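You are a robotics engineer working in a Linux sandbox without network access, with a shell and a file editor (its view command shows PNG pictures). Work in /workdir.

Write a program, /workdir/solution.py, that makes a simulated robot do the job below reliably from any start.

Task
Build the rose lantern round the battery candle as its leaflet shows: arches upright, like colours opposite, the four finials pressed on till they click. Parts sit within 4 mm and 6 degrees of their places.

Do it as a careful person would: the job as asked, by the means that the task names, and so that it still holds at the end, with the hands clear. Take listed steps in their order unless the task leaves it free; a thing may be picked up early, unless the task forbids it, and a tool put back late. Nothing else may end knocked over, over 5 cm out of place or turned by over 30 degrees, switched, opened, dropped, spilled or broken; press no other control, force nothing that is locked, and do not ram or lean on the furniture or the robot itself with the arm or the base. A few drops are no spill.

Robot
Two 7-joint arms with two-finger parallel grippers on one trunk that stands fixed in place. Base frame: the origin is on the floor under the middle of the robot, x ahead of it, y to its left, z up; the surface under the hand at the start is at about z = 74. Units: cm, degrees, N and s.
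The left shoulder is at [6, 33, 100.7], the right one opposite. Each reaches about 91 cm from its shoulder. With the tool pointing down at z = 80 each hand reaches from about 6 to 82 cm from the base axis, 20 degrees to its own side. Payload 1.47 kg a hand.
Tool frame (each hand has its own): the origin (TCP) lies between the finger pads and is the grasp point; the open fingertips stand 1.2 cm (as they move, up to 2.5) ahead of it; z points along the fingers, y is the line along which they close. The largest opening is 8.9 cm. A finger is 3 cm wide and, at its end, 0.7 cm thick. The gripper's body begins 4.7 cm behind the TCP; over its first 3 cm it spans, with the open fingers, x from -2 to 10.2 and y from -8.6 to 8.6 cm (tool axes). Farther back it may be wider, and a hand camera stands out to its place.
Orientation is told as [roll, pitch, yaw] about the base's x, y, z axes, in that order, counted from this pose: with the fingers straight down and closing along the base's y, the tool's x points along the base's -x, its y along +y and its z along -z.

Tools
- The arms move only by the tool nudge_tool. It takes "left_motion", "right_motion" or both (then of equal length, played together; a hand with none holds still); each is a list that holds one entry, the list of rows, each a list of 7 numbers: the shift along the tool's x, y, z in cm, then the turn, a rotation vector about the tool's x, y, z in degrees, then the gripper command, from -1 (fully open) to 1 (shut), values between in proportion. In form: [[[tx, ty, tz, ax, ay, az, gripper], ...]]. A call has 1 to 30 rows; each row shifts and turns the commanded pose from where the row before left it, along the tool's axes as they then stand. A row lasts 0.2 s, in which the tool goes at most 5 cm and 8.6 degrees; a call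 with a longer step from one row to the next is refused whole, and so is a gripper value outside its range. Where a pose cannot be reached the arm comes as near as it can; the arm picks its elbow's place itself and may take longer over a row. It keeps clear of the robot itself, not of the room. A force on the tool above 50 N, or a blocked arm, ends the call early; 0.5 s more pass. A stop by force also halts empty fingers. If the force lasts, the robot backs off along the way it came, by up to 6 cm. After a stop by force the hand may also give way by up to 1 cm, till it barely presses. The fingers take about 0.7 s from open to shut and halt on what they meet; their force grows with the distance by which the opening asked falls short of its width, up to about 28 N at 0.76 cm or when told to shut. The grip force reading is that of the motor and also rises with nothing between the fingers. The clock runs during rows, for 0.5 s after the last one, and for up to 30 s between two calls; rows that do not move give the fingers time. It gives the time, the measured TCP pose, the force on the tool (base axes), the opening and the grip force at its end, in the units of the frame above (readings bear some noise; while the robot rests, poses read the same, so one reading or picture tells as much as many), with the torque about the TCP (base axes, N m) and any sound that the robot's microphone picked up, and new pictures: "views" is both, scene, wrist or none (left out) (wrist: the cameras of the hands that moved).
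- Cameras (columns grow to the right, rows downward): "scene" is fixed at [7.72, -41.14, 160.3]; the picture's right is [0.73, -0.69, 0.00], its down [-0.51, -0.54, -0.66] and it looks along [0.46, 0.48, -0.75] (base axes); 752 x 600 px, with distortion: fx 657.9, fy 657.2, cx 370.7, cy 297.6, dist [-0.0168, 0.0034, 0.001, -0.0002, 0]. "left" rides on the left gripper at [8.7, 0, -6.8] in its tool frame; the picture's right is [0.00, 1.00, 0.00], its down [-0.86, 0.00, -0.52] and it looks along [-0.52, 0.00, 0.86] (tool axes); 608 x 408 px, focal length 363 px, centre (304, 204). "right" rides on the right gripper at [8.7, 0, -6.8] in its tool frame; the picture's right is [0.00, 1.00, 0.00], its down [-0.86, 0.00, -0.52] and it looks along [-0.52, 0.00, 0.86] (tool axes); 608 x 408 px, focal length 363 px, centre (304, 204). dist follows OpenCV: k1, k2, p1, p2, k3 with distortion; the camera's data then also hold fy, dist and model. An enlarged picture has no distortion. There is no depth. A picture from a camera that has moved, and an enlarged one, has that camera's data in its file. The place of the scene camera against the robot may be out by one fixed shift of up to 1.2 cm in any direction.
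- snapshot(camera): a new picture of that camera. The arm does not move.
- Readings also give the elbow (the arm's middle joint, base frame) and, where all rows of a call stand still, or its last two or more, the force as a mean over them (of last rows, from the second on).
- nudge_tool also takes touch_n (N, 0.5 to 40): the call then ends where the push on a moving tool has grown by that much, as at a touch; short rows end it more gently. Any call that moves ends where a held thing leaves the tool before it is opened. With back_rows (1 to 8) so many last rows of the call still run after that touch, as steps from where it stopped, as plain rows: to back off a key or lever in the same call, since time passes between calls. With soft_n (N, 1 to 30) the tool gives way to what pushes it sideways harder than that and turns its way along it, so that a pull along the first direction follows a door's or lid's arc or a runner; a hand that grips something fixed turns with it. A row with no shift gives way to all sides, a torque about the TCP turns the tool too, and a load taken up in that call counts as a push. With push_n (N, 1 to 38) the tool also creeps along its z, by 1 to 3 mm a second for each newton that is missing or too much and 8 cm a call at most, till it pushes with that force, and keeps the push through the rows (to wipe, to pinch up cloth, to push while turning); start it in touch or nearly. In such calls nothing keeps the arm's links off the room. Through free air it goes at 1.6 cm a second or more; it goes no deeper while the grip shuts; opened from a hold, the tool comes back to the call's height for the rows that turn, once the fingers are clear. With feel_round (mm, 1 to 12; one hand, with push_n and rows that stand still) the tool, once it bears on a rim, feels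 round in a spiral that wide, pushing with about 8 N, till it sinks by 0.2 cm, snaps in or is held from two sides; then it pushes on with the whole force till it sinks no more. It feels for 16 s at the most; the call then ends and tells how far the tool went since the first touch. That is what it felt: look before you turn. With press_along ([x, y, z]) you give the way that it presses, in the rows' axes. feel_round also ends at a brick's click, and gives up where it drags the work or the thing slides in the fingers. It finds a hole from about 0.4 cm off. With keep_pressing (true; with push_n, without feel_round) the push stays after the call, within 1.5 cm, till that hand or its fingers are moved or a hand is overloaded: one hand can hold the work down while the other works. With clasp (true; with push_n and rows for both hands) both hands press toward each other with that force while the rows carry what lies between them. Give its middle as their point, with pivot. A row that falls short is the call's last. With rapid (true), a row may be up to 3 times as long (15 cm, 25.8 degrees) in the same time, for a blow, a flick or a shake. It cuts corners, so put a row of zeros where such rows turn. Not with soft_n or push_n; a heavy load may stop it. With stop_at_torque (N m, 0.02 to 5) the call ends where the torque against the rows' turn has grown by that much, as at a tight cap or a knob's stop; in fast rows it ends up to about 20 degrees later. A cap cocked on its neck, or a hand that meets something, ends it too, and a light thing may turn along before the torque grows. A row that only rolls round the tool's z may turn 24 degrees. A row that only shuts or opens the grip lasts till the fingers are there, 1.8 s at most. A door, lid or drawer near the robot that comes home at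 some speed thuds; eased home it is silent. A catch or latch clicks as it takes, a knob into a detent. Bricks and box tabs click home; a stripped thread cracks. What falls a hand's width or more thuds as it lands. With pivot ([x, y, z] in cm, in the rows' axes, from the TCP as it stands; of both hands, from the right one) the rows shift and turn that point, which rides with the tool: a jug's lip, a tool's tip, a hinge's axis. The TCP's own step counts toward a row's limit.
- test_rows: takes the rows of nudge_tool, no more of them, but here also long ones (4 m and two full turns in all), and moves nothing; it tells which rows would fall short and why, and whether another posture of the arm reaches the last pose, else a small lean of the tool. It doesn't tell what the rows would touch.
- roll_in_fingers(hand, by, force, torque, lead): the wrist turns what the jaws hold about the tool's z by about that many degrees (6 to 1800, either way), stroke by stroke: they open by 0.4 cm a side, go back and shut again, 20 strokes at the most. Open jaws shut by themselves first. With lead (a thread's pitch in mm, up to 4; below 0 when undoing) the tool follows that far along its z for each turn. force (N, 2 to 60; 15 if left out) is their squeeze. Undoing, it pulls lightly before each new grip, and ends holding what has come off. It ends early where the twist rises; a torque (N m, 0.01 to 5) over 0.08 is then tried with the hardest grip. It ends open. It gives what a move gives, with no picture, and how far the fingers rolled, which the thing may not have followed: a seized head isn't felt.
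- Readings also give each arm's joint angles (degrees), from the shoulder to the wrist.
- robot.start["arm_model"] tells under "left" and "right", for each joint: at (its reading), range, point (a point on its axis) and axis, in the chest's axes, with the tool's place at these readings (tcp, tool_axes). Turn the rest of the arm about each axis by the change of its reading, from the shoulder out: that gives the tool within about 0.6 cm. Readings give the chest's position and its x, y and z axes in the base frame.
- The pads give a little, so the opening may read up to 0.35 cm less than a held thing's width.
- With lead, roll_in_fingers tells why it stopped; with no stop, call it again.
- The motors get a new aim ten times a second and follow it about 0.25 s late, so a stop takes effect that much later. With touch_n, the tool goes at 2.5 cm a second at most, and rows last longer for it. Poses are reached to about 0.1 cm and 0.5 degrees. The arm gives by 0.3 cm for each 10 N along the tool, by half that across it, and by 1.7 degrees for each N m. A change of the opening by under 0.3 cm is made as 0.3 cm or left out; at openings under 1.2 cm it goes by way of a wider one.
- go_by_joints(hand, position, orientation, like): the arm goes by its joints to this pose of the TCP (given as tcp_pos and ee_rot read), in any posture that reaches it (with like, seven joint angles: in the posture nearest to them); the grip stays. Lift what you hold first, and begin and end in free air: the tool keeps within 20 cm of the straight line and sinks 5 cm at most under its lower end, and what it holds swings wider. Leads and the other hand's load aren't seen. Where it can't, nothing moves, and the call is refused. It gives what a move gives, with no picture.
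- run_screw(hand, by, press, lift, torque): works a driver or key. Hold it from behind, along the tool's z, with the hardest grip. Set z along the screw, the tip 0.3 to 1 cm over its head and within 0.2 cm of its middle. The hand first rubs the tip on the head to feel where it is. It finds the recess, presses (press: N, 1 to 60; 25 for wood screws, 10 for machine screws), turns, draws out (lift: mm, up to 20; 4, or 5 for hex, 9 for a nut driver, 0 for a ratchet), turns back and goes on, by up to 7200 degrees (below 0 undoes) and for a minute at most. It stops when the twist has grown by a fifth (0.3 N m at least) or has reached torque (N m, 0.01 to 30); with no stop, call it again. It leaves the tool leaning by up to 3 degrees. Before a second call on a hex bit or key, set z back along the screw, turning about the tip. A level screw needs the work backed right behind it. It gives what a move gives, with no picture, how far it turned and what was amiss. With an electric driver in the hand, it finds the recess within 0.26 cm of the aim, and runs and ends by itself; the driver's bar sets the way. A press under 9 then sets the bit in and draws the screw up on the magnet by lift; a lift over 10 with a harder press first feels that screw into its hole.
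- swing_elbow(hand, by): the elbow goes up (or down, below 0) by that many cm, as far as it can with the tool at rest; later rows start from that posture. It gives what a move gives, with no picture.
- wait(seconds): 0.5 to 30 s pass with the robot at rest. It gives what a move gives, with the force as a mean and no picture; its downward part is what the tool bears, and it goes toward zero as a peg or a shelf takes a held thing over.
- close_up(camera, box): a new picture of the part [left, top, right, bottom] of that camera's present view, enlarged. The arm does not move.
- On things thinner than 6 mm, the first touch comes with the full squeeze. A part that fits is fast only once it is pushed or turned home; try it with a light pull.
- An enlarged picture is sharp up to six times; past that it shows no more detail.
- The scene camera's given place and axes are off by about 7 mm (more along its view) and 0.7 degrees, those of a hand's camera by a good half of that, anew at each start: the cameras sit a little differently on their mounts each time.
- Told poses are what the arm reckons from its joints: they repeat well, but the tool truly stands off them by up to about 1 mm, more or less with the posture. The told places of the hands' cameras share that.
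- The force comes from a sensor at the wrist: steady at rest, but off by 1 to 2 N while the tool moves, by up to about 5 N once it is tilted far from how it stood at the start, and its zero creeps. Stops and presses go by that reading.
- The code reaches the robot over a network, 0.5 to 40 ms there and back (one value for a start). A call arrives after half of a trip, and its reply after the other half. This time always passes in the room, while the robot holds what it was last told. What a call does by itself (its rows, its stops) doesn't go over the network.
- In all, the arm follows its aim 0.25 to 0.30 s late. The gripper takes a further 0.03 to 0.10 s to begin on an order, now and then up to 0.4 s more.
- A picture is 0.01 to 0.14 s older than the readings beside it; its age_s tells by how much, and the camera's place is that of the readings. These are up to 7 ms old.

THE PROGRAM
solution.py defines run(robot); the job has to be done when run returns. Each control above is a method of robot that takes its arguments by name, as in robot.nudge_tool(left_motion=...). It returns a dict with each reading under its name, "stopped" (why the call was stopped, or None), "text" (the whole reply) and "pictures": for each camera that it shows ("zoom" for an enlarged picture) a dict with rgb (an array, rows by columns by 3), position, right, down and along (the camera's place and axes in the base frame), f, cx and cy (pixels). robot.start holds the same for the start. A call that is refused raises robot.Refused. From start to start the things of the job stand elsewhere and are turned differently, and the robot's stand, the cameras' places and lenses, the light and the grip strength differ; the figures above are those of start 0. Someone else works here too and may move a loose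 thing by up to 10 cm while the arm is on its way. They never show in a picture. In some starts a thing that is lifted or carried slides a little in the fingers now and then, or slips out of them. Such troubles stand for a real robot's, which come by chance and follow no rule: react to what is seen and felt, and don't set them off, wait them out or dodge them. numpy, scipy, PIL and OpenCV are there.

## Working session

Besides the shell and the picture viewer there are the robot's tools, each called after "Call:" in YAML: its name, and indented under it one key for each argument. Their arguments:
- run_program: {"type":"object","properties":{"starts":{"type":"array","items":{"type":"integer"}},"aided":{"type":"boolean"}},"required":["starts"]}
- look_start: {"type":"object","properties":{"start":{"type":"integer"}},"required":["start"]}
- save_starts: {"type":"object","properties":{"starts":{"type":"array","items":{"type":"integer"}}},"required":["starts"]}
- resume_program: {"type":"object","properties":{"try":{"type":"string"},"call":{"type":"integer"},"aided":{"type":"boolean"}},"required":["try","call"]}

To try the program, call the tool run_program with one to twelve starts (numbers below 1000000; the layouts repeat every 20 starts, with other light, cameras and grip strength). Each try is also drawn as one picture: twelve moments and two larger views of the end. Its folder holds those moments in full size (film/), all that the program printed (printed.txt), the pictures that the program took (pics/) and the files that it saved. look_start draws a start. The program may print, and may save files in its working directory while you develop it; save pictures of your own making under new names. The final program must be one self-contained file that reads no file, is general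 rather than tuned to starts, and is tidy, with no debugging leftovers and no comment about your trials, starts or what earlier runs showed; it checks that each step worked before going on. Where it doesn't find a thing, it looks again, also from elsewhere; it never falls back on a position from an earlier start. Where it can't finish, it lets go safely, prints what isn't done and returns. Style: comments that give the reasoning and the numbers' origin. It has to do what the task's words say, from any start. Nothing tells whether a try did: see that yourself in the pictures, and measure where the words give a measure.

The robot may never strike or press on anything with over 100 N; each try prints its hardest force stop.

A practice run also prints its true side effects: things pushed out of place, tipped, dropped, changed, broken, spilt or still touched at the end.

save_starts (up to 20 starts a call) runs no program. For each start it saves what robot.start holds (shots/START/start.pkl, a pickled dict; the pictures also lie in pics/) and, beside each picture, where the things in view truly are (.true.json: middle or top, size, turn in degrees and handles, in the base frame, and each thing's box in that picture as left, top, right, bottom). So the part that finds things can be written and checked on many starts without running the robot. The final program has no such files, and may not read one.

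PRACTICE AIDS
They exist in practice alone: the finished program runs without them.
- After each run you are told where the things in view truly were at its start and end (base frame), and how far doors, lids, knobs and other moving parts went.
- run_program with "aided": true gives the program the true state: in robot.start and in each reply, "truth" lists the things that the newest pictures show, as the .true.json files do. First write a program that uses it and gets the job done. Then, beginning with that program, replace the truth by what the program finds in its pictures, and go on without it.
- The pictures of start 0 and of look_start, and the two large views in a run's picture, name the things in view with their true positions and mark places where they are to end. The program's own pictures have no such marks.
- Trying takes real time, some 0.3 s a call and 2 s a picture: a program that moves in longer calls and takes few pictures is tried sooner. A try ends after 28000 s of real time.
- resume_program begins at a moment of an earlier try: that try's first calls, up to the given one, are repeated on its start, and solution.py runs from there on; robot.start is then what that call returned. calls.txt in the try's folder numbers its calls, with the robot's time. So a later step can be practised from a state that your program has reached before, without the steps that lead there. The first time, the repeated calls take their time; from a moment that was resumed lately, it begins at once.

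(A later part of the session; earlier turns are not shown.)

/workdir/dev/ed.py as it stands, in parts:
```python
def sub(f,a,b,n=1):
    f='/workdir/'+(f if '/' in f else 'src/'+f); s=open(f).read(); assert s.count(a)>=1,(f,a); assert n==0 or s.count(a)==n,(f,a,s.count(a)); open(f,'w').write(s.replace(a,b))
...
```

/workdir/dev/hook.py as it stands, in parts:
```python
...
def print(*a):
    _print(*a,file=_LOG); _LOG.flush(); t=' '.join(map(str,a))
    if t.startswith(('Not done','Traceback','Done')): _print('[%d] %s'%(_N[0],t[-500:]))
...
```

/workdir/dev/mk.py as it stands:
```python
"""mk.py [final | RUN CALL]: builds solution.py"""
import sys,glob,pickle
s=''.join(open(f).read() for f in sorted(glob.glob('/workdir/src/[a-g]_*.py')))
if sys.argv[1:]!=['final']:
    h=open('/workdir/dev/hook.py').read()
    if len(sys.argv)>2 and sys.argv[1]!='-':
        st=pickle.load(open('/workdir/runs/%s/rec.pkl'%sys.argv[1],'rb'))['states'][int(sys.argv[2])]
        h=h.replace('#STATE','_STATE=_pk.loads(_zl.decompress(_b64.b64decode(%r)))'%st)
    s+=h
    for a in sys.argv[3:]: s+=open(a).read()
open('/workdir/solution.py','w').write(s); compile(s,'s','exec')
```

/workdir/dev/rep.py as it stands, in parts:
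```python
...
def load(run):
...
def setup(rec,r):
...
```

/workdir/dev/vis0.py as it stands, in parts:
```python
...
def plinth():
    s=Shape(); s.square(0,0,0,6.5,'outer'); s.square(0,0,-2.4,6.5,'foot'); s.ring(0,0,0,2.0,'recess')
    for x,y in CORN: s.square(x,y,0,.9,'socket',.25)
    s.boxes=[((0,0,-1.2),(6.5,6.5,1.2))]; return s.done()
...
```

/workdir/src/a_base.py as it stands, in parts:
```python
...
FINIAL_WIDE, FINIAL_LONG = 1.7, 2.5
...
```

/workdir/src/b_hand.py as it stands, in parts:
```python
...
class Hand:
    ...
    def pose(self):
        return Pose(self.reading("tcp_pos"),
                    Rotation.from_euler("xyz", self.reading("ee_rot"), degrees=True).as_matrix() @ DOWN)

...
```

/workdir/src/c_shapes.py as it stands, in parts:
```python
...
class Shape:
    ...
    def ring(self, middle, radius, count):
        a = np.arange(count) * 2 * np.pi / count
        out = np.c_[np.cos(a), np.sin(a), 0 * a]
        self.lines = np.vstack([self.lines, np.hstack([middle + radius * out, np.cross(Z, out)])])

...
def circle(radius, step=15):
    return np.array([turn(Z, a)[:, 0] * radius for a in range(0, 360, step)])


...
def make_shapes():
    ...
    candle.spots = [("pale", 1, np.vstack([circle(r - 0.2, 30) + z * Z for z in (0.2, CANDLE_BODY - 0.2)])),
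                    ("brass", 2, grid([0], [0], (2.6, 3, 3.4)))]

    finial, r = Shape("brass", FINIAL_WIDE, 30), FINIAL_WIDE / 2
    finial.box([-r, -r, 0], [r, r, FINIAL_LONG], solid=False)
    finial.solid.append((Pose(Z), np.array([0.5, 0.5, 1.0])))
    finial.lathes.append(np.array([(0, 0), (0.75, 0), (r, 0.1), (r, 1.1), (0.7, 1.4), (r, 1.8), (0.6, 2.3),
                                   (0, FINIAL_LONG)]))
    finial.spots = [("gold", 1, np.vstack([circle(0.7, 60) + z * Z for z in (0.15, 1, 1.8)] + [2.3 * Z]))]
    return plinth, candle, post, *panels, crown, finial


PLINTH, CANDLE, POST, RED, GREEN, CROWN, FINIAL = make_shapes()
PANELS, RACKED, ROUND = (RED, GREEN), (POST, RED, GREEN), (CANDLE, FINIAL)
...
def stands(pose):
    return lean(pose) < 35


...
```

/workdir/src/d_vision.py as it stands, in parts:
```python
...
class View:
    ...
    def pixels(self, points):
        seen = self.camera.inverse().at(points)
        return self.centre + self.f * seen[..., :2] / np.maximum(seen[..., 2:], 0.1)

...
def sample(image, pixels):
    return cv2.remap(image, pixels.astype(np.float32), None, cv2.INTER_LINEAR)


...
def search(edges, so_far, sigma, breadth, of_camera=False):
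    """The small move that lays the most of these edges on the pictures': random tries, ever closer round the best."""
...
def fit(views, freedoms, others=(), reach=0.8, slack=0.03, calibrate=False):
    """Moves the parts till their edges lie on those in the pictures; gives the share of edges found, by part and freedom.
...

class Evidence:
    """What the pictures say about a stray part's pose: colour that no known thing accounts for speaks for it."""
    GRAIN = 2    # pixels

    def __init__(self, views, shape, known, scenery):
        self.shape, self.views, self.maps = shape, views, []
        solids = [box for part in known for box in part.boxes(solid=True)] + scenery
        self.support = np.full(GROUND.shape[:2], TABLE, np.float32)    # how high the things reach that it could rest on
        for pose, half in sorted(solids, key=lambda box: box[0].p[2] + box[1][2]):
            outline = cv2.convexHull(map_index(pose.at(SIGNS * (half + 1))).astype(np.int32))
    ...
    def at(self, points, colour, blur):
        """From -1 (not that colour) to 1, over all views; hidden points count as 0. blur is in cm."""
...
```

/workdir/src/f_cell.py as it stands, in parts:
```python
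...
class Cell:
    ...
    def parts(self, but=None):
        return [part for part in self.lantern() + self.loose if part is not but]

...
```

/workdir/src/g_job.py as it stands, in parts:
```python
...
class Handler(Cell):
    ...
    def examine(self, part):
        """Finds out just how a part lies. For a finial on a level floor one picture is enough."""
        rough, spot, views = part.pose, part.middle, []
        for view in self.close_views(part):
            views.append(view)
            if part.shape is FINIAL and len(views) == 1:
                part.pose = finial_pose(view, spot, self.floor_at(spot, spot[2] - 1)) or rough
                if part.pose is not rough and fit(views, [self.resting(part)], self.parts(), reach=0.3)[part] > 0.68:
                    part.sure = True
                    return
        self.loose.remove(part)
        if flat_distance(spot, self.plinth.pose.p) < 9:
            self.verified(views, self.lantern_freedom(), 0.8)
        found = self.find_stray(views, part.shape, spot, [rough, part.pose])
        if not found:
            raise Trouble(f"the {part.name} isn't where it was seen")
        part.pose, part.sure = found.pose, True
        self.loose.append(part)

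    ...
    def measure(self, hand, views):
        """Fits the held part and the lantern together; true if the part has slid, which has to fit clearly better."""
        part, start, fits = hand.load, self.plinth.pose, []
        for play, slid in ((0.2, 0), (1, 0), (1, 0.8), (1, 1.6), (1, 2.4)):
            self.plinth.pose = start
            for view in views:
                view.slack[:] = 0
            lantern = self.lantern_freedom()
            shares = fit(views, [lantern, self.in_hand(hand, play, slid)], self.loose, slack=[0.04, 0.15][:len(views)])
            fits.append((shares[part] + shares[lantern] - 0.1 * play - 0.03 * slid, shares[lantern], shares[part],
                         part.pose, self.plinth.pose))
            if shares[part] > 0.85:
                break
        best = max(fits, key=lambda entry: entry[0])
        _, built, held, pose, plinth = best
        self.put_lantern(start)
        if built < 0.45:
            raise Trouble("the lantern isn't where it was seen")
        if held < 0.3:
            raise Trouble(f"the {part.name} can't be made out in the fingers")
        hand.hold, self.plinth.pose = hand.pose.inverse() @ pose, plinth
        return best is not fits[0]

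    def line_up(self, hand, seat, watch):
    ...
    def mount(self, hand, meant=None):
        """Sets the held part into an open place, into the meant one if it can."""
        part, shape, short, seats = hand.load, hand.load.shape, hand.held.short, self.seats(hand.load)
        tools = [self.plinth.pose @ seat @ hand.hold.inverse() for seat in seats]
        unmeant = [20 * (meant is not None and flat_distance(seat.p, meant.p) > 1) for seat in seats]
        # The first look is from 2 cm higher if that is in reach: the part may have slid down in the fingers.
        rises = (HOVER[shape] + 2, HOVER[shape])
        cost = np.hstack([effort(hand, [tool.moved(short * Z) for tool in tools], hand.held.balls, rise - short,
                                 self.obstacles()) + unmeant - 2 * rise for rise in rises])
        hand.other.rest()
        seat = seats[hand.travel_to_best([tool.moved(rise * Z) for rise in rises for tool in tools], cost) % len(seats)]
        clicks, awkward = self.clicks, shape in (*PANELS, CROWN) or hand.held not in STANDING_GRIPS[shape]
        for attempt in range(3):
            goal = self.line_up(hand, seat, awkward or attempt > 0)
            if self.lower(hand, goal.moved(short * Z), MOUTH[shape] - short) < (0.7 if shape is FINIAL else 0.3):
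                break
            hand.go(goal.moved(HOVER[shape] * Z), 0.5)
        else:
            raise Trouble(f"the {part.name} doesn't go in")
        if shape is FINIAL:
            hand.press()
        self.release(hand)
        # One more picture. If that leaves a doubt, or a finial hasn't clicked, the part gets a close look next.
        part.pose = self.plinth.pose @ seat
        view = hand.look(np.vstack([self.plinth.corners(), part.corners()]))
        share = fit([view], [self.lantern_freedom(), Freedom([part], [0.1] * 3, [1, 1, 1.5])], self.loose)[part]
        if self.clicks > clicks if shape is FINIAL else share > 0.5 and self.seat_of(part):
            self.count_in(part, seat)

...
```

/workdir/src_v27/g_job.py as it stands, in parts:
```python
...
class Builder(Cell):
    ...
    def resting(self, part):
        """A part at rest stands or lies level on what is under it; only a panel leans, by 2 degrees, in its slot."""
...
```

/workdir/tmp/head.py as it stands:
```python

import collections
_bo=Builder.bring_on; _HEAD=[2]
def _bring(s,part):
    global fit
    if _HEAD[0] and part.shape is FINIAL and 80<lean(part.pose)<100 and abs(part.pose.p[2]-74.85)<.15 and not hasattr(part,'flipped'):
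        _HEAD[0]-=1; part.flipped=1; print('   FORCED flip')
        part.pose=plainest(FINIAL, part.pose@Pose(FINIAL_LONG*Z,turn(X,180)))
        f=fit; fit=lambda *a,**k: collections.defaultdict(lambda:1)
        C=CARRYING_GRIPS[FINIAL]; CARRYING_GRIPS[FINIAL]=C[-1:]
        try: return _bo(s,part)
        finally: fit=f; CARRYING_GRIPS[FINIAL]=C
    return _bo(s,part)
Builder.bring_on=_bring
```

View /workdir/tmp/a.png

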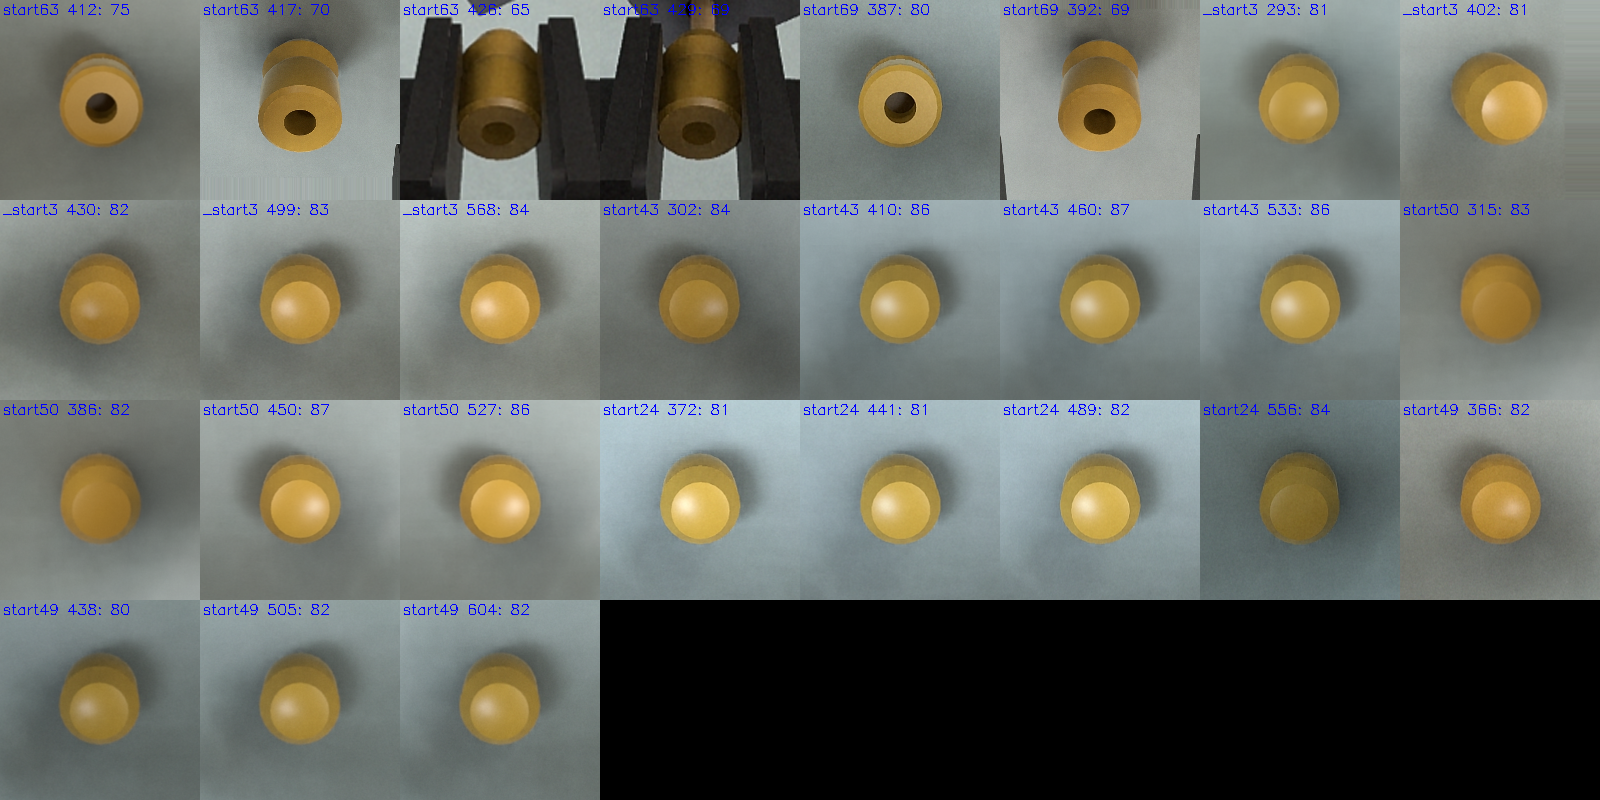

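```bash
cd /workdir && python - <<'E'
import sys; sys.path.insert(0,'dev')
from ed import *
print(open('dev/ed.py').read())
g='src/g_job.py'
sub(g,'''        """Fits the held part and the lantern together; true if the part has slid, which has to fit clearly better."""
        part, start, fits = hand.load, self.plinth.pose, []
        for play, slid in ((0.2, 0), (1, 0), (1, 0.8), (1, 1.6), (1, 2.4)):
''','''        """Fits the held part and the lantern together; true if the part may have slid in the fingers.

        A slide has to fit clearly better to be believed, except where two cameras see a big part: they fix it anyway.
        """
        part, start, fits, big = hand.load, self.plinth.pose, [], hand.load.shape not in ROUND
        for play, slid in [(0.2, 0), (1, 0), (1, 0.8), (1, 1.6), (1, 2.4)][big and len(views) > 1:]:
''')
sub(g,"        return best is not fits[0]\n","        return len(fits) > 1 if big else best is not fits[0]\n")
sub(g,'''                if part.pose is not rough and fit(views, [self.resting(part)], self.parts(), reach=0.3)[part] > 0.68:
''','''                if part.pose is not rough and fit(views, [self.resting(part)], self.parts(), reach=0.3)[part] > 0.68 \\
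                        and not on_its_head(view, part.pose):
''')
sub(g,"< (0.7 if shape is FINIAL else 0.3):","< (0.65 if shape is FINIAL else 0.3):")
sub('src/d_vision.py','''class Evidence:
''','''def on_its_head(view, pose):
    """Upside down, a finial has nearly the outline of a standing one, but its dark bore where the cap should be."""
    cap = np.vstack([circle(radius, 30) for radius in (0.1, 0.25, 0.4, 0.55)]) + FINIAL_LONG * Z
    darkest, usual = np.percentile(sample(view.rgb, view.pixels(pose.at(cap))[None]).max(-1), [8, 75])
    return stands(pose) and darkest < 0.6 * usual


class Evidence:
''')
sub('src/c_shapes.py','''    finial.spots = [''','''    finial.ring(0 * Z, 0.33, 12)    # the bore
    finial.spots = [''')
E
cat dev/off.py | head -12; cat > tmp/s3.py <<'E'
import sys; sys.path.insert(0,'dev')
from rep import *
import re
for d in sorted(glob.glob('runs/03[45]*')):
    rec=load(d.split('/')[1]); S=[]; Ly=[]
    lines=[l for l in open(d+'/log.txt') if '] fit ' in l]
    for l,r in zip(lines,rec['fits']):
        if len(r['free'])==1 and r['free'][0]['parts'][0][0]=='finial' and r['kw'].get('reach')==0.3:
            views,fr,others=setup(rec,r); part=fr[-1].parts[0]; out=fit(views,fr,others,**r['kw']); view=views[0]
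            cap = np.vstack([circle(radius, 30) for radius in (0.1, 0.25, 0.4, 0.55)]) + FINIAL_LONG * Z
            a,b= np.percentile(sample(view.rgb, view.pixels(part.pose.at(cap))[None]).max(-1), [8, 75])
            old=re.search(r'finial (\d+)',l)[1]
            if stands(part.pose): S.append('%s>%d:%.2f'%(old,100*out[part],a/b))
            else: Ly.append('%s>%d'%(old,100*out[part]))
    print(d[5:],' '.join(S),'|',' '.join(Ly))
E
python tmp/s3.py
```

```text
def sub(f,a,b,n=1):
    f='/workdir/'+(f if '/' in f else 'src/'+f); s=open(f).read(); assert s.count(a)>=1,(f,a); assert n==0 or s.count(a)==n,(f,a,s.count(a)); open(f,'w').write(s.replace(a,b))
def between(f,a,b,new):
    """replaces from the start of a up to (not including) b"""
    f='/workdir/'+(f if '/' in f else 'src/'+f); s=open(f).read(); assert s.count(a)==1,(a,s.count(a)); i=s.index(a); j=s.index(b,i+1) if b else len(s); open(f,'w').write(s[:i]+new+s[j:])

import sys; sys.path.insert(0,'/workdir/dev')
from data import *
exec(''.join(open('/workdir/src/'+f).read() for f in ('a_base.py','c_shapes.py','d_vision.py')))
class FH:
    def __init__(s,side): s.side=side; s.mount=np.zeros(6); s.balance=np.ones(3); s.opening=8.89; s.pose=None
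def mkview(p,h,opening=8.89):
    u,_,v=np.linalg.svd(np.stack([p['right'],p['down'],p['along']],1)); ua,_,va=np.linalg.svd(CAMERA_AXES)
    h.pose=Pose(p['position'],u@v)@Pose(CAMERA_AT,ua@va).inverse(); h.opening=opening
    return View(p,h,[h])
def sviews(k):
    S=survey(k); out=[]
    g=np.stack(np.meshgrid(np.arange(32,45.),np.arange(-30,30.),[74.]),-1).reshape(-1,3)
034_start23 81>81:0.89 82>82:0.92 80>80:0.96 82>82:0.99 | 94>95 79>75 86>88 84>87 93>89 79>82 94>95 93>93 94>95
034_start24 81>81:0.91 81>81:0.91 82>82:0.92 84>84:0.89 | 94>94 94>94 94>95 92>92 94>95 81>81 90>92 94>95
034_start3 81>81:0.90 81>81:0.89 82>82:0.87 83>83:0.91 84>84:0.90 | 94>95 76>73 87>89 73>77 93>95 91>92 94>95 90>90 94>95
034_start4 83>83:0.92 84>84:0.92 84>84:0.92 81>81:0.90 84>84:0.88 | 94>95 80>81 93>93 84>86 90>90 93>94
034_start43 84>84:0.89 86>86:0.91 87>87:0.91 86>86:0.91 | 94>95 78>81 92>93 90>92 94>95 78>81 93>93 92>93
034_start44 81>81:0.91 79>79:0.92 83>83:0.90 83>83:0.91 | 94>95 90>90 94>95 70>75 89>91 94>95
034_start49 82>82:0.88 80>80:0.89 82>82:0.92 82>82:0.90 | 70>67 55>54 94>95 89>89 94>95 86>86 90>90 93>94
034_start50 83>83:0.91 82>82:0.90 87>87:0.89 86>86:0.89 | 92>93 81>81 93>93 93>93 94>95 92>92 92>92 94>95
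035_start63 75>75:0.19 82>82:0.86 83>83:0.84 41>41:0.64 84>84:0.90 34>34:0.61 | 94>94 79>77 94>95 94>95 90>92 94>95 77>81 93>93 93>92 81>84 80>81 79>81 78>81 78>80 81>84 82>83 82>83 85>89 82>84
035_start69 86>86:0.89 80>80:0.21 78>78:0.22 85>85:0.90 84>84:0.92 85>85:0.90 85>85:0.90 | 73>72 92>92 94>95 93>93 94>95 92>92 94>95 93>94 94>94 62>60 93>92 94>93 94>95
035_start70 84>84:0.91 87>87:0.94 87>87:0.91 88>88:0.94 | 94>95 94>94 91>92 93>93 94>95 92>92 94>95 90>90 94>94 94>95
035_start73 84>84:0.92 82>82:0.92 85>85:0.95 85>85:0.95 | 88>87 88>90 94>95 93>93 76>76 94>95 94>95 92>92 95>95 72>77 95>95
```

```bash
cd /workdir && cat dev/stray.py; grep -h "stray\|examined" runs/035_start69/log.txt runs/035_start63/log.txt | cut -c1-260 | sed 's/\([0-9]*+-\?[0-9]* \)\{6,\}/.. /'
```

```text
"""stray.py RUNPREFIX [n...]: replays recorded searches for strays with the present code -> tmp/a.png"""
from rep import *
import time
exec(open('/workdir/src/f_cell.py').read())
def mk(rec,r):
    hands={}; views=[]
    for v in r['views']:
        h=hands.setdefault(v['side'],FH(v['side'])); h.mount=v['mount'].copy(); h.balance=v['balance']
        w=mkview(pic(rec['files'][v['n']]),h); w.hands=[(Pose(*p),s) for p,s in v['hands']]; w.slack=v['slack'].copy(); views.append(w)
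    if r['near'] is None: keep_to_table(views)
    c=Cell.__new__(Cell); c.plinth=Part(PLINTH,Pose(*r['plinth'])); c.mounted={Part(BY[n],c.plinth.pose@Pose(*t)):Pose(*t) for n,t in r['mounted']}
    c.loose=[Part(BY[n],Pose(*p)) for n,p in r['loose']]; c.scenery=[(Pose(*p),h) for p,h in r['scenery']]; c.floors=[(Pose(*p),h) for p,h in r.get('floors',[])]; c.rails=[]
    return c,views
_MER=[]; _ver=Cell.verified; _mer=Evidence.merit
def _verified(s,*a): r=_ver(s,*a); _MER.append([r,None]); return r
def _merit(s,p):
    r=_mer(s,p)
    if _MER and _MER[-1][1] is None: _MER[-1][1]=r
    return r
Cell.verified=_verified; Evidence.merit=_merit
def tru(r,p):
    T=[t for t in r['truth'] if all(w in t['name'] for w in p.name.split()) and 'centre' in t and 'rack' not in t['name']]
    if not T: return ''
    t=min(T,key=lambda t:np.linalg.norm(t['centre']-p.middle)); return 'err %s tilt %s'%((p.middle-t['centre']).round(2),t.get('tilt'))
if __name__=='__main__':
    np.set_printoptions(suppress=True); ims=[]
    for run in sorted(glob.glob('/workdir/runs/%s*'%sys.argv[1])):
        run=run.split('/')[-1]; rec=load(run)
        for r in rec['strays']:
            if sys.argv[2:] and str(r['n']) not in sys.argv[2:]: continue
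            c,views=mk(rec,r); _MER.clear(); t=time.time()
            p=c.find_stray(views,BY[r['shape']],r['near'],[Pose(*g) for g in r['guesses']])
            print(run,r['n'],r['shape'],'wide' if r['near'] is None else 'close',p and '%s L%d h%d %s'%(p.middle.round(1),lean(p.pose),heading(p.pose.R[:,2]),tru(r,p)),' '.join('%d+%d'%(100*a,100*(b or 0)) for a,b in _MER),'%.0fs'%(time.time()-t),flush=True)
            if sys.argv[2:]: ims+=[cv2.resize(draw(v,[p] if p else [],c.parts()),(608,408)) for v in views]
    if ims: sheet(ims,3)
   [298] examined finial(63.0,-25.8,75.3|L89 h-125) true err [-0.15  0.16  0.05] tilt 90
   [318] examined finial(48.4,-6.5,75.3|0) true err [-0.02 -0.01  0.05] tilt 0
   [346] examined finial(64.6,-41.3,75.2|L89 h-19) true err [-0.11  0.12  0.04] tilt 90
   [366] examined finial(45.3,-19.5,74.9|L90 h60) true err [ 0.   -0.    0.06] tilt 90
   [387] examined finial(48.6,-6.4,75.3|0) true err [-0.13  0.05  0.05] tilt 180
   [530] examined finial(65.6,-44.6,75.2|L89 h2) true err [-0.09  0.21  0.04] tilt 90
   [549] examined finial(45.4,-19.6,74.9|L90 h60) true err [-0.07  0.06  0.06] tilt 90
   [570] examined finial(48.5,-6.4,75.2|0) true err [-0.09  0.08  0.05] tilt 180
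   [733] examined finial(73.0,-42.4,75.2|L90 h14) true err [-0.04  0.2   0.04] tilt 90
   [752] examined finial(45.3,-19.5,74.9|L90 h60) true err [-0.06  0.    0.06] tilt 90
   [772] examined finial(48.4,7.3,75.3|0) true err [-0.17  0.16  0.05] tilt 0
   [815] examined finial(69.2,-9.7,88.1|L89 h14) true err [-0.05  0.    0.08] tilt 90
   [843] stray finial finial?(69.2,-9.6,88.1|L89 h14) .. true err [-0.1   0.1   0.12] tilt 90
   [843] stray finial finial?(72.2,-10.4,88.0|L89 h164) .. true err [-0.09  0.15  0.02] tilt 90
   [845] examined finial(69.2,-9.6,88.1|L89 h14) true err [-0.12  0.13  0.06] tilt 90
   [874] stray finial finial?(47.5,6.3,74.9|L89 h60) .. true err [-0.12  0.1   0.06] tilt 90
   [874] examined finial(47.5,6.3,74.9|L89 h60) true err [-0.12  0.1   0.06] tilt 90
   [894] examined finial(39.7,-9.2,74.9|L89 h30) true err [-0.07 -0.01  0.06] tilt 90
   [915] examined finial(48.0,6.5,75.3|0) true err [-0.14  0.06  0.05] tilt 0
   [941] examined finial(72.3,-10.4,88.1|L90 h165) true err [-0.14  0.12  0.1 ] tilt 90
   [962] examined finial(46.6,-7.3,75.3|0) true err [ 0.   -0.04  0.05] tilt 0
   [992] examined finial(58.1,-7.8,74.9|L89 h157) true err [-0.1  -0.03  0.05] tilt 92
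   [1012] examined finial(46.7,-7.2,75.3|0) true err [-0.08 -0.04  0.05] tilt 0
   [391] examined finial(43.0,-15.7,74.9|L90 h99) true err [-0.1  -0.11  0.06] tilt 90
   [412] examined finial(39.7,-6.2,75.2|0) true err [-0.1   0.09  0.05] tilt 180
   [485] stray finial finial?(53.6,-4.3,77.2|L96 h-107) .. true err [0.13 0.04 0.05] tilt 90
   [485] examined finial(53.6,-4.3,77.2|L96 h-107) true err [0.13 0.04 0.05] tilt 90
   [505] stray finial finial?(53.6,-4.3,77.5|L94 h-106) .. true err [0.13 0.03 0.34] tilt 90
   [507] examined finial(52.5,-20.6,75.3|L89 h-142) true err [0.04 0.01 0.05] tilt 90
   [527] examined finial(42.1,-0.6,74.9|L90 h149) true err [ 0.   -0.07  0.06] tilt 90
   [547] examined finial(40.2,-7.3,74.9|L90 h119) true err [-0.06 -0.08  0.06] tilt 92
   [567] examined finial(41.2,-14.2,75.3|0) true err [-0.1  -0.09  0.05] tilt 0
   [602] stray finial finial?(53.6,-4.3,77.2|L91 h-107) .. true err [ 0.04  0.04 -0.01] tilt 90
   [602] examined finial(53.6,-4.3,77.2|L91 h-107) true err [ 0.04  0.04 -0.01] tilt 90
   [614] stray finial finial?(53.6,-4.2,77.3|L89 h-107) .. true err [0.05 0.06 0.07] tilt 90
   [614] examined finial(53.6,-4.2,77.3|L89 h-107) true err [0.05 0.06 0.07] tilt 90
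   [627] stray finial finial?(53.6,-4.3,77.1|L88 h-106) .. true err [ 0.02  0.04 -0.12] tilt 90
   [627] examined finial(53.6,-4.3,77.1|L88 h-106) true err [ 0.02  0.04 -0.12] tilt 90
   [647] stray finial None 12+-84 7+-85 13+-87 
   [650] examined finial(55.0,-33.9,75.2|L90 h65) true err [0.02 0.07 0.04] tilt 90
   [668] examined finial(42.5,0.4,74.9|L89 h59) true err [ 0.02 -0.06  0.06] tilt 90
   [688] examined finial(36.0,7.0,75.3|0) true err [0.05 0.04 0.05] tilt 0
   [717] examined finial(53.7,-4.3,77.3|L90 h-107) true err [0.09 0.04 0.1 ] tilt 90
   [731] stray finial finial?(53.7,-4.2,77.2|L87 h-107) .. true err [0.05 0.06 0.01] tilt 90
   [731] examined finial(53.7,-4.2,77.2|L87 h-107) true err [0.05 0.06 0.01] tilt 90
   [742] stray finial finial?(53.7,-4.2,77.3|L91 h-107) .. true err [0.05 0.05 0.07] tilt 90
   [742] examined finial(53.7,-4.2,77.3|L91 h-107) true err [0.05 0.05 0.07] tilt 90
   [762] stray finial finial?(53.6,-4.1,77.4|L157 h69) .. true err [0.01 0.17 0.17] tilt 90
   [764] examined finial(70.7,-33.8,75.2|L89 h-79) true err [0.06 0.05 0.05] tilt 90
   [783] examined finial(38.7,-7.0,74.9|L89 h59) true err [-0.03 -0.09  0.06] tilt 90
   [804] examined finial(35.7,10.1,75.3|0) true err [0.09 0.03 0.05] tilt 0
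   [833] examined finial(53.7,-4.3,77.3|L90 h-107) true err [0.09 0.04 0.1 ] tilt 90
   [839] examined finial(53.7,-4.3,77.3|L89 h-107) true err [0.1  0.05 0.1 ] tilt 90
   [852] stray finial finial?(53.8,-4.0,77.3|L36 h56) .. true err [0.16 0.34 0.07] tilt 90
   [852] examined finial(53.8,-4.0,77.3|L36 h56) true err [0.16 0.34 0.07] tilt 90
   [872] stray finial None 15+-83 
   [875] examined finial(53.7,-4.3,77.2|L89 h-107) true err [0.08 0.04 0.05] tilt 90
   [881] examined finial(53.7,-4.2,77.3|L90 h-107) true err [0.06 0.06 0.05] tilt 90
   [894] stray finial finial?(53.7,-4.2,77.3|L89 h-107) .. true err [0.06 0.06 0.08] tilt 90
   [894] examined finial(53.7,-4.2,77.3|L89 h-107) true err [0.06 0.06 0.08] tilt 90
   [913] stray finial finial?(53.8,-3.8,77.2|L167 h79) .. true err [ 0.17  0.53 -0.02] tilt 90
   [916] examined finial(53.7,-4.2,77.3|L90 h-107) true err [0.1  0.05 0.05] tilt 90
   [922] examined finial(53.7,-4.3,77.3|L90 h-107) true err [0.09 0.05 0.05] tilt 90
   [927] examined finial(53.7,-4.2,77.3|L90 h-107) true err [0.1  0.07 0.05] tilt 90
   [947] stray finial None 21+-85 
   [950] examined finial(53.7,-4.3,77.3|L90 h-107) true err [0.09 0.02 0.05] tilt 90
   [956] examined finial(53.7,-4.2,77.3|L90 h-107) true err [0.1  0.05 0.05] tilt 90
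   [961] examined finial(53.7,-4.3,77.3|L90 h-107) true err [0.1  0.04 0.05] tilt 90
```

```bash
cd /workdir && python dev/mk.py - - tmp/head.py
```

```text
(no output)
```

Call:
run_program:
  starts: [63,69,9]
  aided: true

```text
start 63: the program ran to its end; ended at 1203 s after 613 calls; force stops 0; side effects: none; picture: runs/036_start63/film.png
truly, at the start (base frame, cm): lantern plinth middle [57.5, -3.4, 75.2], turned -107.0 degrees; grooved post middle [55.2, 12.4, 81.3], turned -94.0 degrees; red window panel middle [56.1, 22.4, 79.5], turned -94.0 degrees; grooved post middle [60.1, 12.1, 81.3], turned -94.0 degrees; green window panel middle [61.1, 22.0, 79.5], turned -94.0 degrees; grooved post middle [65.1, 11.7, 81.3], turned -94.0 degrees; red window panel middle [66.1, 21.6, 79.5], turned -94.0 degrees; grooved post middle [70.1, 11.3, 81.3], turned -94.0 degrees; green window panel middle [71.1, 21.2, 79.5], turned -94.0 degrees; lantern crown middle [67.0, -21.8, 75.6], turned -90.0 degrees; battery candle middle [61.0, -33.9, 76.3], turned -152.0 degrees; finial middle [43.1, -15.6, 74.8], turned 100.0 degrees; finial middle [55.0, -33.9, 75.2], turned 156.0 degrees; finial middle [70.6, -33.9, 75.2], turned -169.0 degrees; finial middle [52.5, -20.6, 75.2], turned -52.0 degrees; lantern parts tray middle [63.0, -25.3, 74.6], turned -90.0 degrees
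truly, at the end (base frame, cm): lantern plinth middle [57.6, -3.4, 75.2], turned -107.0 degrees; grooved post middle [51.9, -6.4, 81.5], turned -108.0 degrees; red window panel middle [61.9, -4.8, 81.3], turned -107.0 degrees; grooved post middle [63.2, -0.4, 81.5], turned -108.0 degrees; green window panel middle [58.9, 0.9, 81.3], turned -17.0 degrees; grooved post middle [60.5, -9.1, 81.5], turned -107.0 degrees; red window panel middle [53.3, -2.1, 81.3], turned -107.0 degrees; grooved post middle [54.6, 2.2, 81.5], turned -107.0 degrees; green window panel middle [56.3, -7.8, 81.3], turned -17.0 degrees; lantern crown middle [57.6, -3.4, 86.8], turned -107.0 degrees; battery candle middle [57.6, -3.4, 77.8], turned -19.0 degrees; finial middle [60.5, -9.1, 88.5], turned -36.0 degrees; finial middle [54.6, 2.2, 88.5], turned -92.0 degrees; finial middle [63.2, -0.4, 88.5], turned -64.0 degrees; finial middle [51.9, -6.4, 88.5], turned -16.0 degrees; folded cream t-shirt middle [60.5, -50.4, 77.1], turned -89.0 degrees
[613] Done: the lantern is built.

start 69: the program ran to its end; ended at 1967 s after 868 calls; force stops 0; side effects: none; picture: runs/036_start69/film.png
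truly, at the start (base frame, cm): lantern plinth middle [70.1, -14.0, 75.2], turned 78.0 degrees; grooved post middle [60.0, 2.0, 81.3], turned -90.0 degrees; red window panel middle [60.2, 12.0, 79.5], turned -90.0 degrees; grooved post middle [65.0, 2.0, 81.3], turned -90.0 degrees; green window panel middle [65.2, 12.0, 79.5], turned -90.0 degrees; grooved post middle [70.0, 2.0, 81.3], turned -90.0 degrees; red window panel middle [70.2, 12.0, 79.5], turned -90.0 degrees; grooved post middle [75.0, 2.0, 81.3], turned -90.0 degrees; green window panel middle [75.2, 12.0, 79.5], turned -90.0 degrees; lantern crown middle [72.0, -31.8, 75.6], turned -90.0 degrees; battery candle middle [78.3, -44.6, 76.3], turned -146.0 degrees; finial middle [63.4, -26.1, 75.2], turned -125.0 degrees; finial middle [73.0, -42.8, 75.2], turned 15.0 degrees; finial middle [65.6, -45.0, 75.2], turned 46.0 degrees; finial middle [64.5, -41.6, 75.2], turned 26.0 degrees; panel rack middle [67.5, 8.0, 75.0], turned -90.0 degrees
truly, at the end (base frame, cm): lantern plinth middle [70.2, -14.1, 75.2], turned 79.0 degrees; grooved post middle [64.9, -17.6, 81.5], turned -101.0 degrees; red window panel middle [65.8, -13.3, 81.3], turned -102.0 degrees; grooved post middle [73.7, -19.3, 81.5], turned -101.0 degrees; green window panel middle [69.4, -18.4, 81.3], turned 169.0 degrees; grooved post middle [75.5, -10.5, 81.5], turned -101.0 degrees; red window panel middle [74.6, -15.0, 81.3], turned -102.0 degrees; grooved post middle [66.6, -8.9, 81.5], turned -101.0 degrees; green window panel middle [71.1, -9.7, 81.3], turned -11.0 degrees; lantern crown middle [70.1, -14.1, 86.8], turned -101.0 degrees; finial middle [64.9, -17.6, 88.5], turned 3.0 degrees; finial middle [73.1, -42.9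, 75.2], turned -75.0 degrees; finial middle [44.0, -0.6, 74.8], turned -80.0 degrees; finial middle [49.9, -13.2, 75.2], turned -55.0 degrees
[868] Not done: finial, finial, finial.

start 9: the program ran to its end; ended at 1247 s after 636 calls; force stops 0; side effects: none; picture: runs/036_start9/film.png
truly, at the start (base frame, cm): lantern plinth middle [70.1, -14.1, 75.2], turned 78.0 degrees; grooved post middle [60.0, 2.0, 81.3], turned -90.0 degrees; red window panel middle [60.2, 12.0, 79.5], turned -90.0 degrees; grooved post middle [65.0, 2.0, 81.3], turned -90.0 degrees; green window panel middle [65.2, 12.0, 79.5], turned -90.0 degrees; grooved post middle [70.0, 2.0, 81.3], turned -90.0 degrees; red window panel middle [70.2, 12.0, 79.5], turned -90.0 degrees; grooved post middle [75.0, 2.0, 81.3], turned -90.0 degrees; green window panel middle [75.2, 12.0, 79.5], turned -90.0 degrees; lantern crown middle [72.0, -31.8, 75.6], turned -90.0 degrees; battery candle middle [78.3, -44.6, 76.3], turned -147.0 degrees; finial middle [63.3, -26.2, 75.2], turned -125.0 degrees; finial middle [73.0, -42.8, 75.2], turned 15.0 degrees; finial middle [65.6, -45.0, 75.2], turned 46.0 degrees; finial middle [64.5, -41.6, 75.2], turned 26.0 degrees; lantern parts tray middle [68.0, -35.3, 74.6], turned -90.0 degrees
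truly, at the end (base frame, cm): lantern plinth middle [70.1, -14.0, 75.2], turned 78.0 degrees; grooved post middle [73.5, -19.4, 81.5], turned -103.0 degrees; red window panel middle [65.7, -13.0, 81.3], turned -102.0 degrees; grooved post middle [64.7, -17.5, 81.5], turned -101.0 degrees; green window panel middle [69.2, -18.4, 81.3], turned 168.0 degrees; grooved post middle [75.4, -10.6, 81.5], turned -102.0 degrees; red window panel middle [74.5, -15.0, 81.3], turned -102.0 degrees; grooved post middle [66.6, -8.7, 81.5], turned -102.0 degrees; green window panel middle [71.0, -9.7, 81.3], turned -12.0 degrees; lantern crown middle [70.1, -14.0, 86.8], turned -102.0 degrees; battery candle middle [70.1, -14.0, 77.8], turned -159.0 degrees; finial middle [66.6, -8.7, 88.5], turned -26.0 degrees; finial middle [75.4, -10.6, 88.5], turned -88.0 degrees; finial middle [73.5, -19.4, 88.5], turned -90.0 degrees; finial middle [64.7, -17.5, 88.5], turned -55.0 degrees
[636] Done: the lantern is built.
```

```bash
cd /workdir; grep -v "TOUCH\|] fit\|] at \[" runs/036_start69/log.txt | awk '/add finial/{f=1} f' | cut -c1-200 | sed 's/\([0-9]*+-\?[0-9]* \)\{6,\}/.. /; s/  */ /g' | head -120
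```

```text
== [279] t=547.7 add finial
 [284] examined finial(63.4,-26.0,75.2|L89 h-126) true err [-0.09 0.15 0.05] tilt 90
 pick right finial(63.4,-26.0,75.2|L89 h-126) tool yaw -126 tilt 59 R0
 [304] examined finial(48.8,-6.2,75.3|0) true err [-0.06 0.05 0.05] tilt 0
 pick right finial(48.8,-6.2,75.3|0) tool yaw -149 tilt 0 S0
 [324] nudge_tool {'heard': 'snap'}
 mounted finial [0.04 0.01 0.04] lean 0.2
== [328] t=638.1 add finial
 [332] examined finial(64.4,-41.5,75.2|L89 h-18) true err [-0.1 0.17 0.04] tilt 90
 pick right finial(64.4,-41.5,75.2|L89 h-18) tool yaw -198 tilt 0 C22
 [351] examined finial(48.8,-6.2,74.9|L89 h59) true err [ 0.02 -0.04 0.06] tilt 90
 FORCED flip
 pick left finial(48.8,-6.2,74.9|L90 h-120) tool yaw -120 tilt 60 R0
 [375] stray finial finial?(48.4,7.8,75.9|-239) .. 50+
 [375] examined finial(48.4,7.8,75.9|-239) true err [-0.08 0.14 0.65] tilt 180
 pick right finial(48.4,7.8,75.9|-239) tool yaw -149 tilt 0 S0
 [416] trouble in mount: the finial doesn't go in
Looking again: the finial doesn't go in.
 [428] found plinth(70.3,-14.1,75.2|78) finial?(65.3,-45.0,75.7|0) finial?(72.9,-42.8,75.7|0)
== [428] t=856.7 add finial
 [458] trouble in mount: the finial doesn't go in
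Looking again: the finial doesn't go in.
 [469] found plinth(70.2,-14.1,75.2|78) finial?(65.3,-45.0,75.7|0) finial?(72.9,-42.8,75.7|0)
== [469] t=963.4 add finial
 [499] trouble in mount: the finial doesn't go in
Looking again: the finial doesn't go in.
 [510] found plinth(70.2,-14.1,75.2|78) finial?(65.3,-45.0,75.7|0) finial?(72.9,-42.8,75.7|0)
== [510] t=1066.8 add finial
 [540] trouble in mount: the finial doesn't go in
Looking again: the finial doesn't go in.
 [551] found plinth(70.2,-14.1,75.2|79) finial?(65.3,-45.0,75.7|0) finial?(72.9,-42.8,75.7|0)
== [551] t=1177.3 add finial
 [551] trouble in travel: the right hand has no free way
 noway right [ 42. -36. 104.] -> [48.6 7.8 81.1] yaw -149 tilt 5 [ -4. -23. -0. 127. -0. 76. 35.] [ 45. 30. -1. 104. -1. 40. 14.]
== [557] t=1213.2 add finial
 [563] examined finial(65.6,-44.9,75.2|L89 h2) true err [-0.01 0.18 0.04] tilt 90
 pick right finial(65.6,-44.9,75.2|L89 h2) tool yaw -267 tilt 0 C12
 [584] stray finial finial?(46.1,0.3,74.8|L89 h59) .. 56+
 [584] examined finial(46.1,0.3,74.8|L89 h59) true err [-0.1 0.14 0.05] tilt 90
 FORCED flip
 pick left finial(46.1,0.3,74.8|L90 h-120) tool yaw -120 tilt 60 R0
 [608] stray finial finial?(48.4,7.8,75.8|0) .. 5
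 [608] examined finial(48.4,7.8,75.8|0) true err [-0.06 0.13 0.63] tilt 180
 pick right finial(48.4,7.8,75.8|0) tool yaw -120 tilt 0 S0
 [641] trouble in mount: the finial doesn't go in
Looking again: the finial doesn't go in.
 [653] found plinth(70.2,-14.1,75.2|79) finial?(72.9,-42.8,75.7|0) finial?(49.5,-13.2,75.4|L5 h19)
== [653] t=1416.3 add finial
 [684] trouble in mount: the finial doesn't go in
Looking again: the finial doesn't go in.
 [695] found plinth(70.2,-14.1,75.2|78) finial?(72.9,-42.8,75.7|0) finial?(49.5,-13.2,75.4|L5 h19)
== [695] t=1516.9 add finial
 [719] trouble in mount: the finial doesn't go in
Looking again: the finial doesn't go in.
 [730] found plinth(70.2,-14.1,75.2|78) finial?(72.9,-42.8,75.7|0) finial?(49.5,-13.2,75.4|L5 h19)
== [730] t=1598.3 add finial
 [751] trouble in mount: the finial doesn't go in
Looking again: the finial doesn't go in.
 [762] found plinth(70.2,-14.1,75.2|79) finial?(72.9,-42.8,75.7|0) finial?(49.5,-13.2,75.4|L5 h19)
== [762] t=1672.4 add finial
 [762] trouble in travel: the right hand has no free way
 noway right [ 42. -36. 104.] -> [48.5 7.7 80.1] yaw -120 tilt 4 [ -6. -23. 1. 127. 0. 76. 35.] [ 43. 31. 0. 104. 1. 40. -17.]
 [762] trouble in travel: the right hand has no free way
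 noway right [ 42. -36. 104.] -> [39.1 -0. 79.6] yaw -129 tilt 0 [ -6. -23. 1. 127. 0. 76. 35.] [ 45. 15. -0. 129. -0. 36. -5.]
== [768] t=1712.5 add finial
 [776] stray finial finial?(46.1,0.1,75.8|0) .. 9
 [776] examined finial(46.1,0.1,75.8|0) true err [0. 0.05 0.62] tilt 180
 pick right finial(46.1,0.1,75.8|0) tool yaw -179 tilt 0 S0
 [817] trouble in mount: the finial doesn't go in
Looking again: the finial doesn't go in.
 [828] found plinth(70.2,-14.1,75.2|78) finial?(72.9,-42.8,75.7|0) finial?(49.5,-13.2,75.4|L5 h19)
== [828] t=1857.8 add finial
 [858] trouble in mount: the finial doesn't go in
Looking again: the finial doesn't go in.
Not done: finial, finial, finial.
cpu 499 s
```

```bash
cd /workdir && python dev/stray.py 036_start69 375 608 776; grep -h "stray" runs/036_start63/log.txt runs/036_start9/log.txt | cut -c1-60,230-
```

```text
036_start69 375 finial close [48.4  7.8 75.9] L0 h-96 err [-0.08  0.14  0.65] tilt 180 88+43 87+43 0+0 87+43 58+25 61+28 50+18 63+32 63+30 63+32 40+0 37+-15 40+2 40+-7 38+-2 31+-3 32+-5 46+-2 42+-8 36+-7 47+18 53+20 53+23 55+25 65+33 50+23 88+41 6s
036_start69 608 finial close [48.4  7.8 75.8] L0 h-19 err [-0.06  0.13  0.63] tilt 180 87+45 89+46 0+0 89+45 57+23 59+33 54+23 66+35 61+35 61+36 41+-4 38+-10 36+-6 34+-2 45+0 45+0 35+-1 50+0 42+-3 38+-2 54+14 47+12 62+41 54+27 57+33 42+12 59+32 6s
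036_start69 776 finial close [46.1  0.1 75.8] L0 h-33 err [0.   0.05 0.62] tilt 180 88+40 89+41 0+0 89+41 58+17 64+30 62+28 62+32 63+32 73+41 43+-6 38+-2 40+-5 44+-6 35+-11 35+2 35+2 34+0 36+-3 39+-6 51+10 56+22 61+33 62+31 49+14 51+13 91+38 6s
   [344] stray finial finial?(41.2,-19.2,75.3|L179 h-4) 84+4 -0.04  0.08] tilt 180
   [237] stray green panel green?(69.3,-18.5,81.3|-191) 86+2
   [409] stray finial finial?(64.7,-41.5,75.2|L89 h-19) 49+40.06 -0.13  0.04] tilt 90
```

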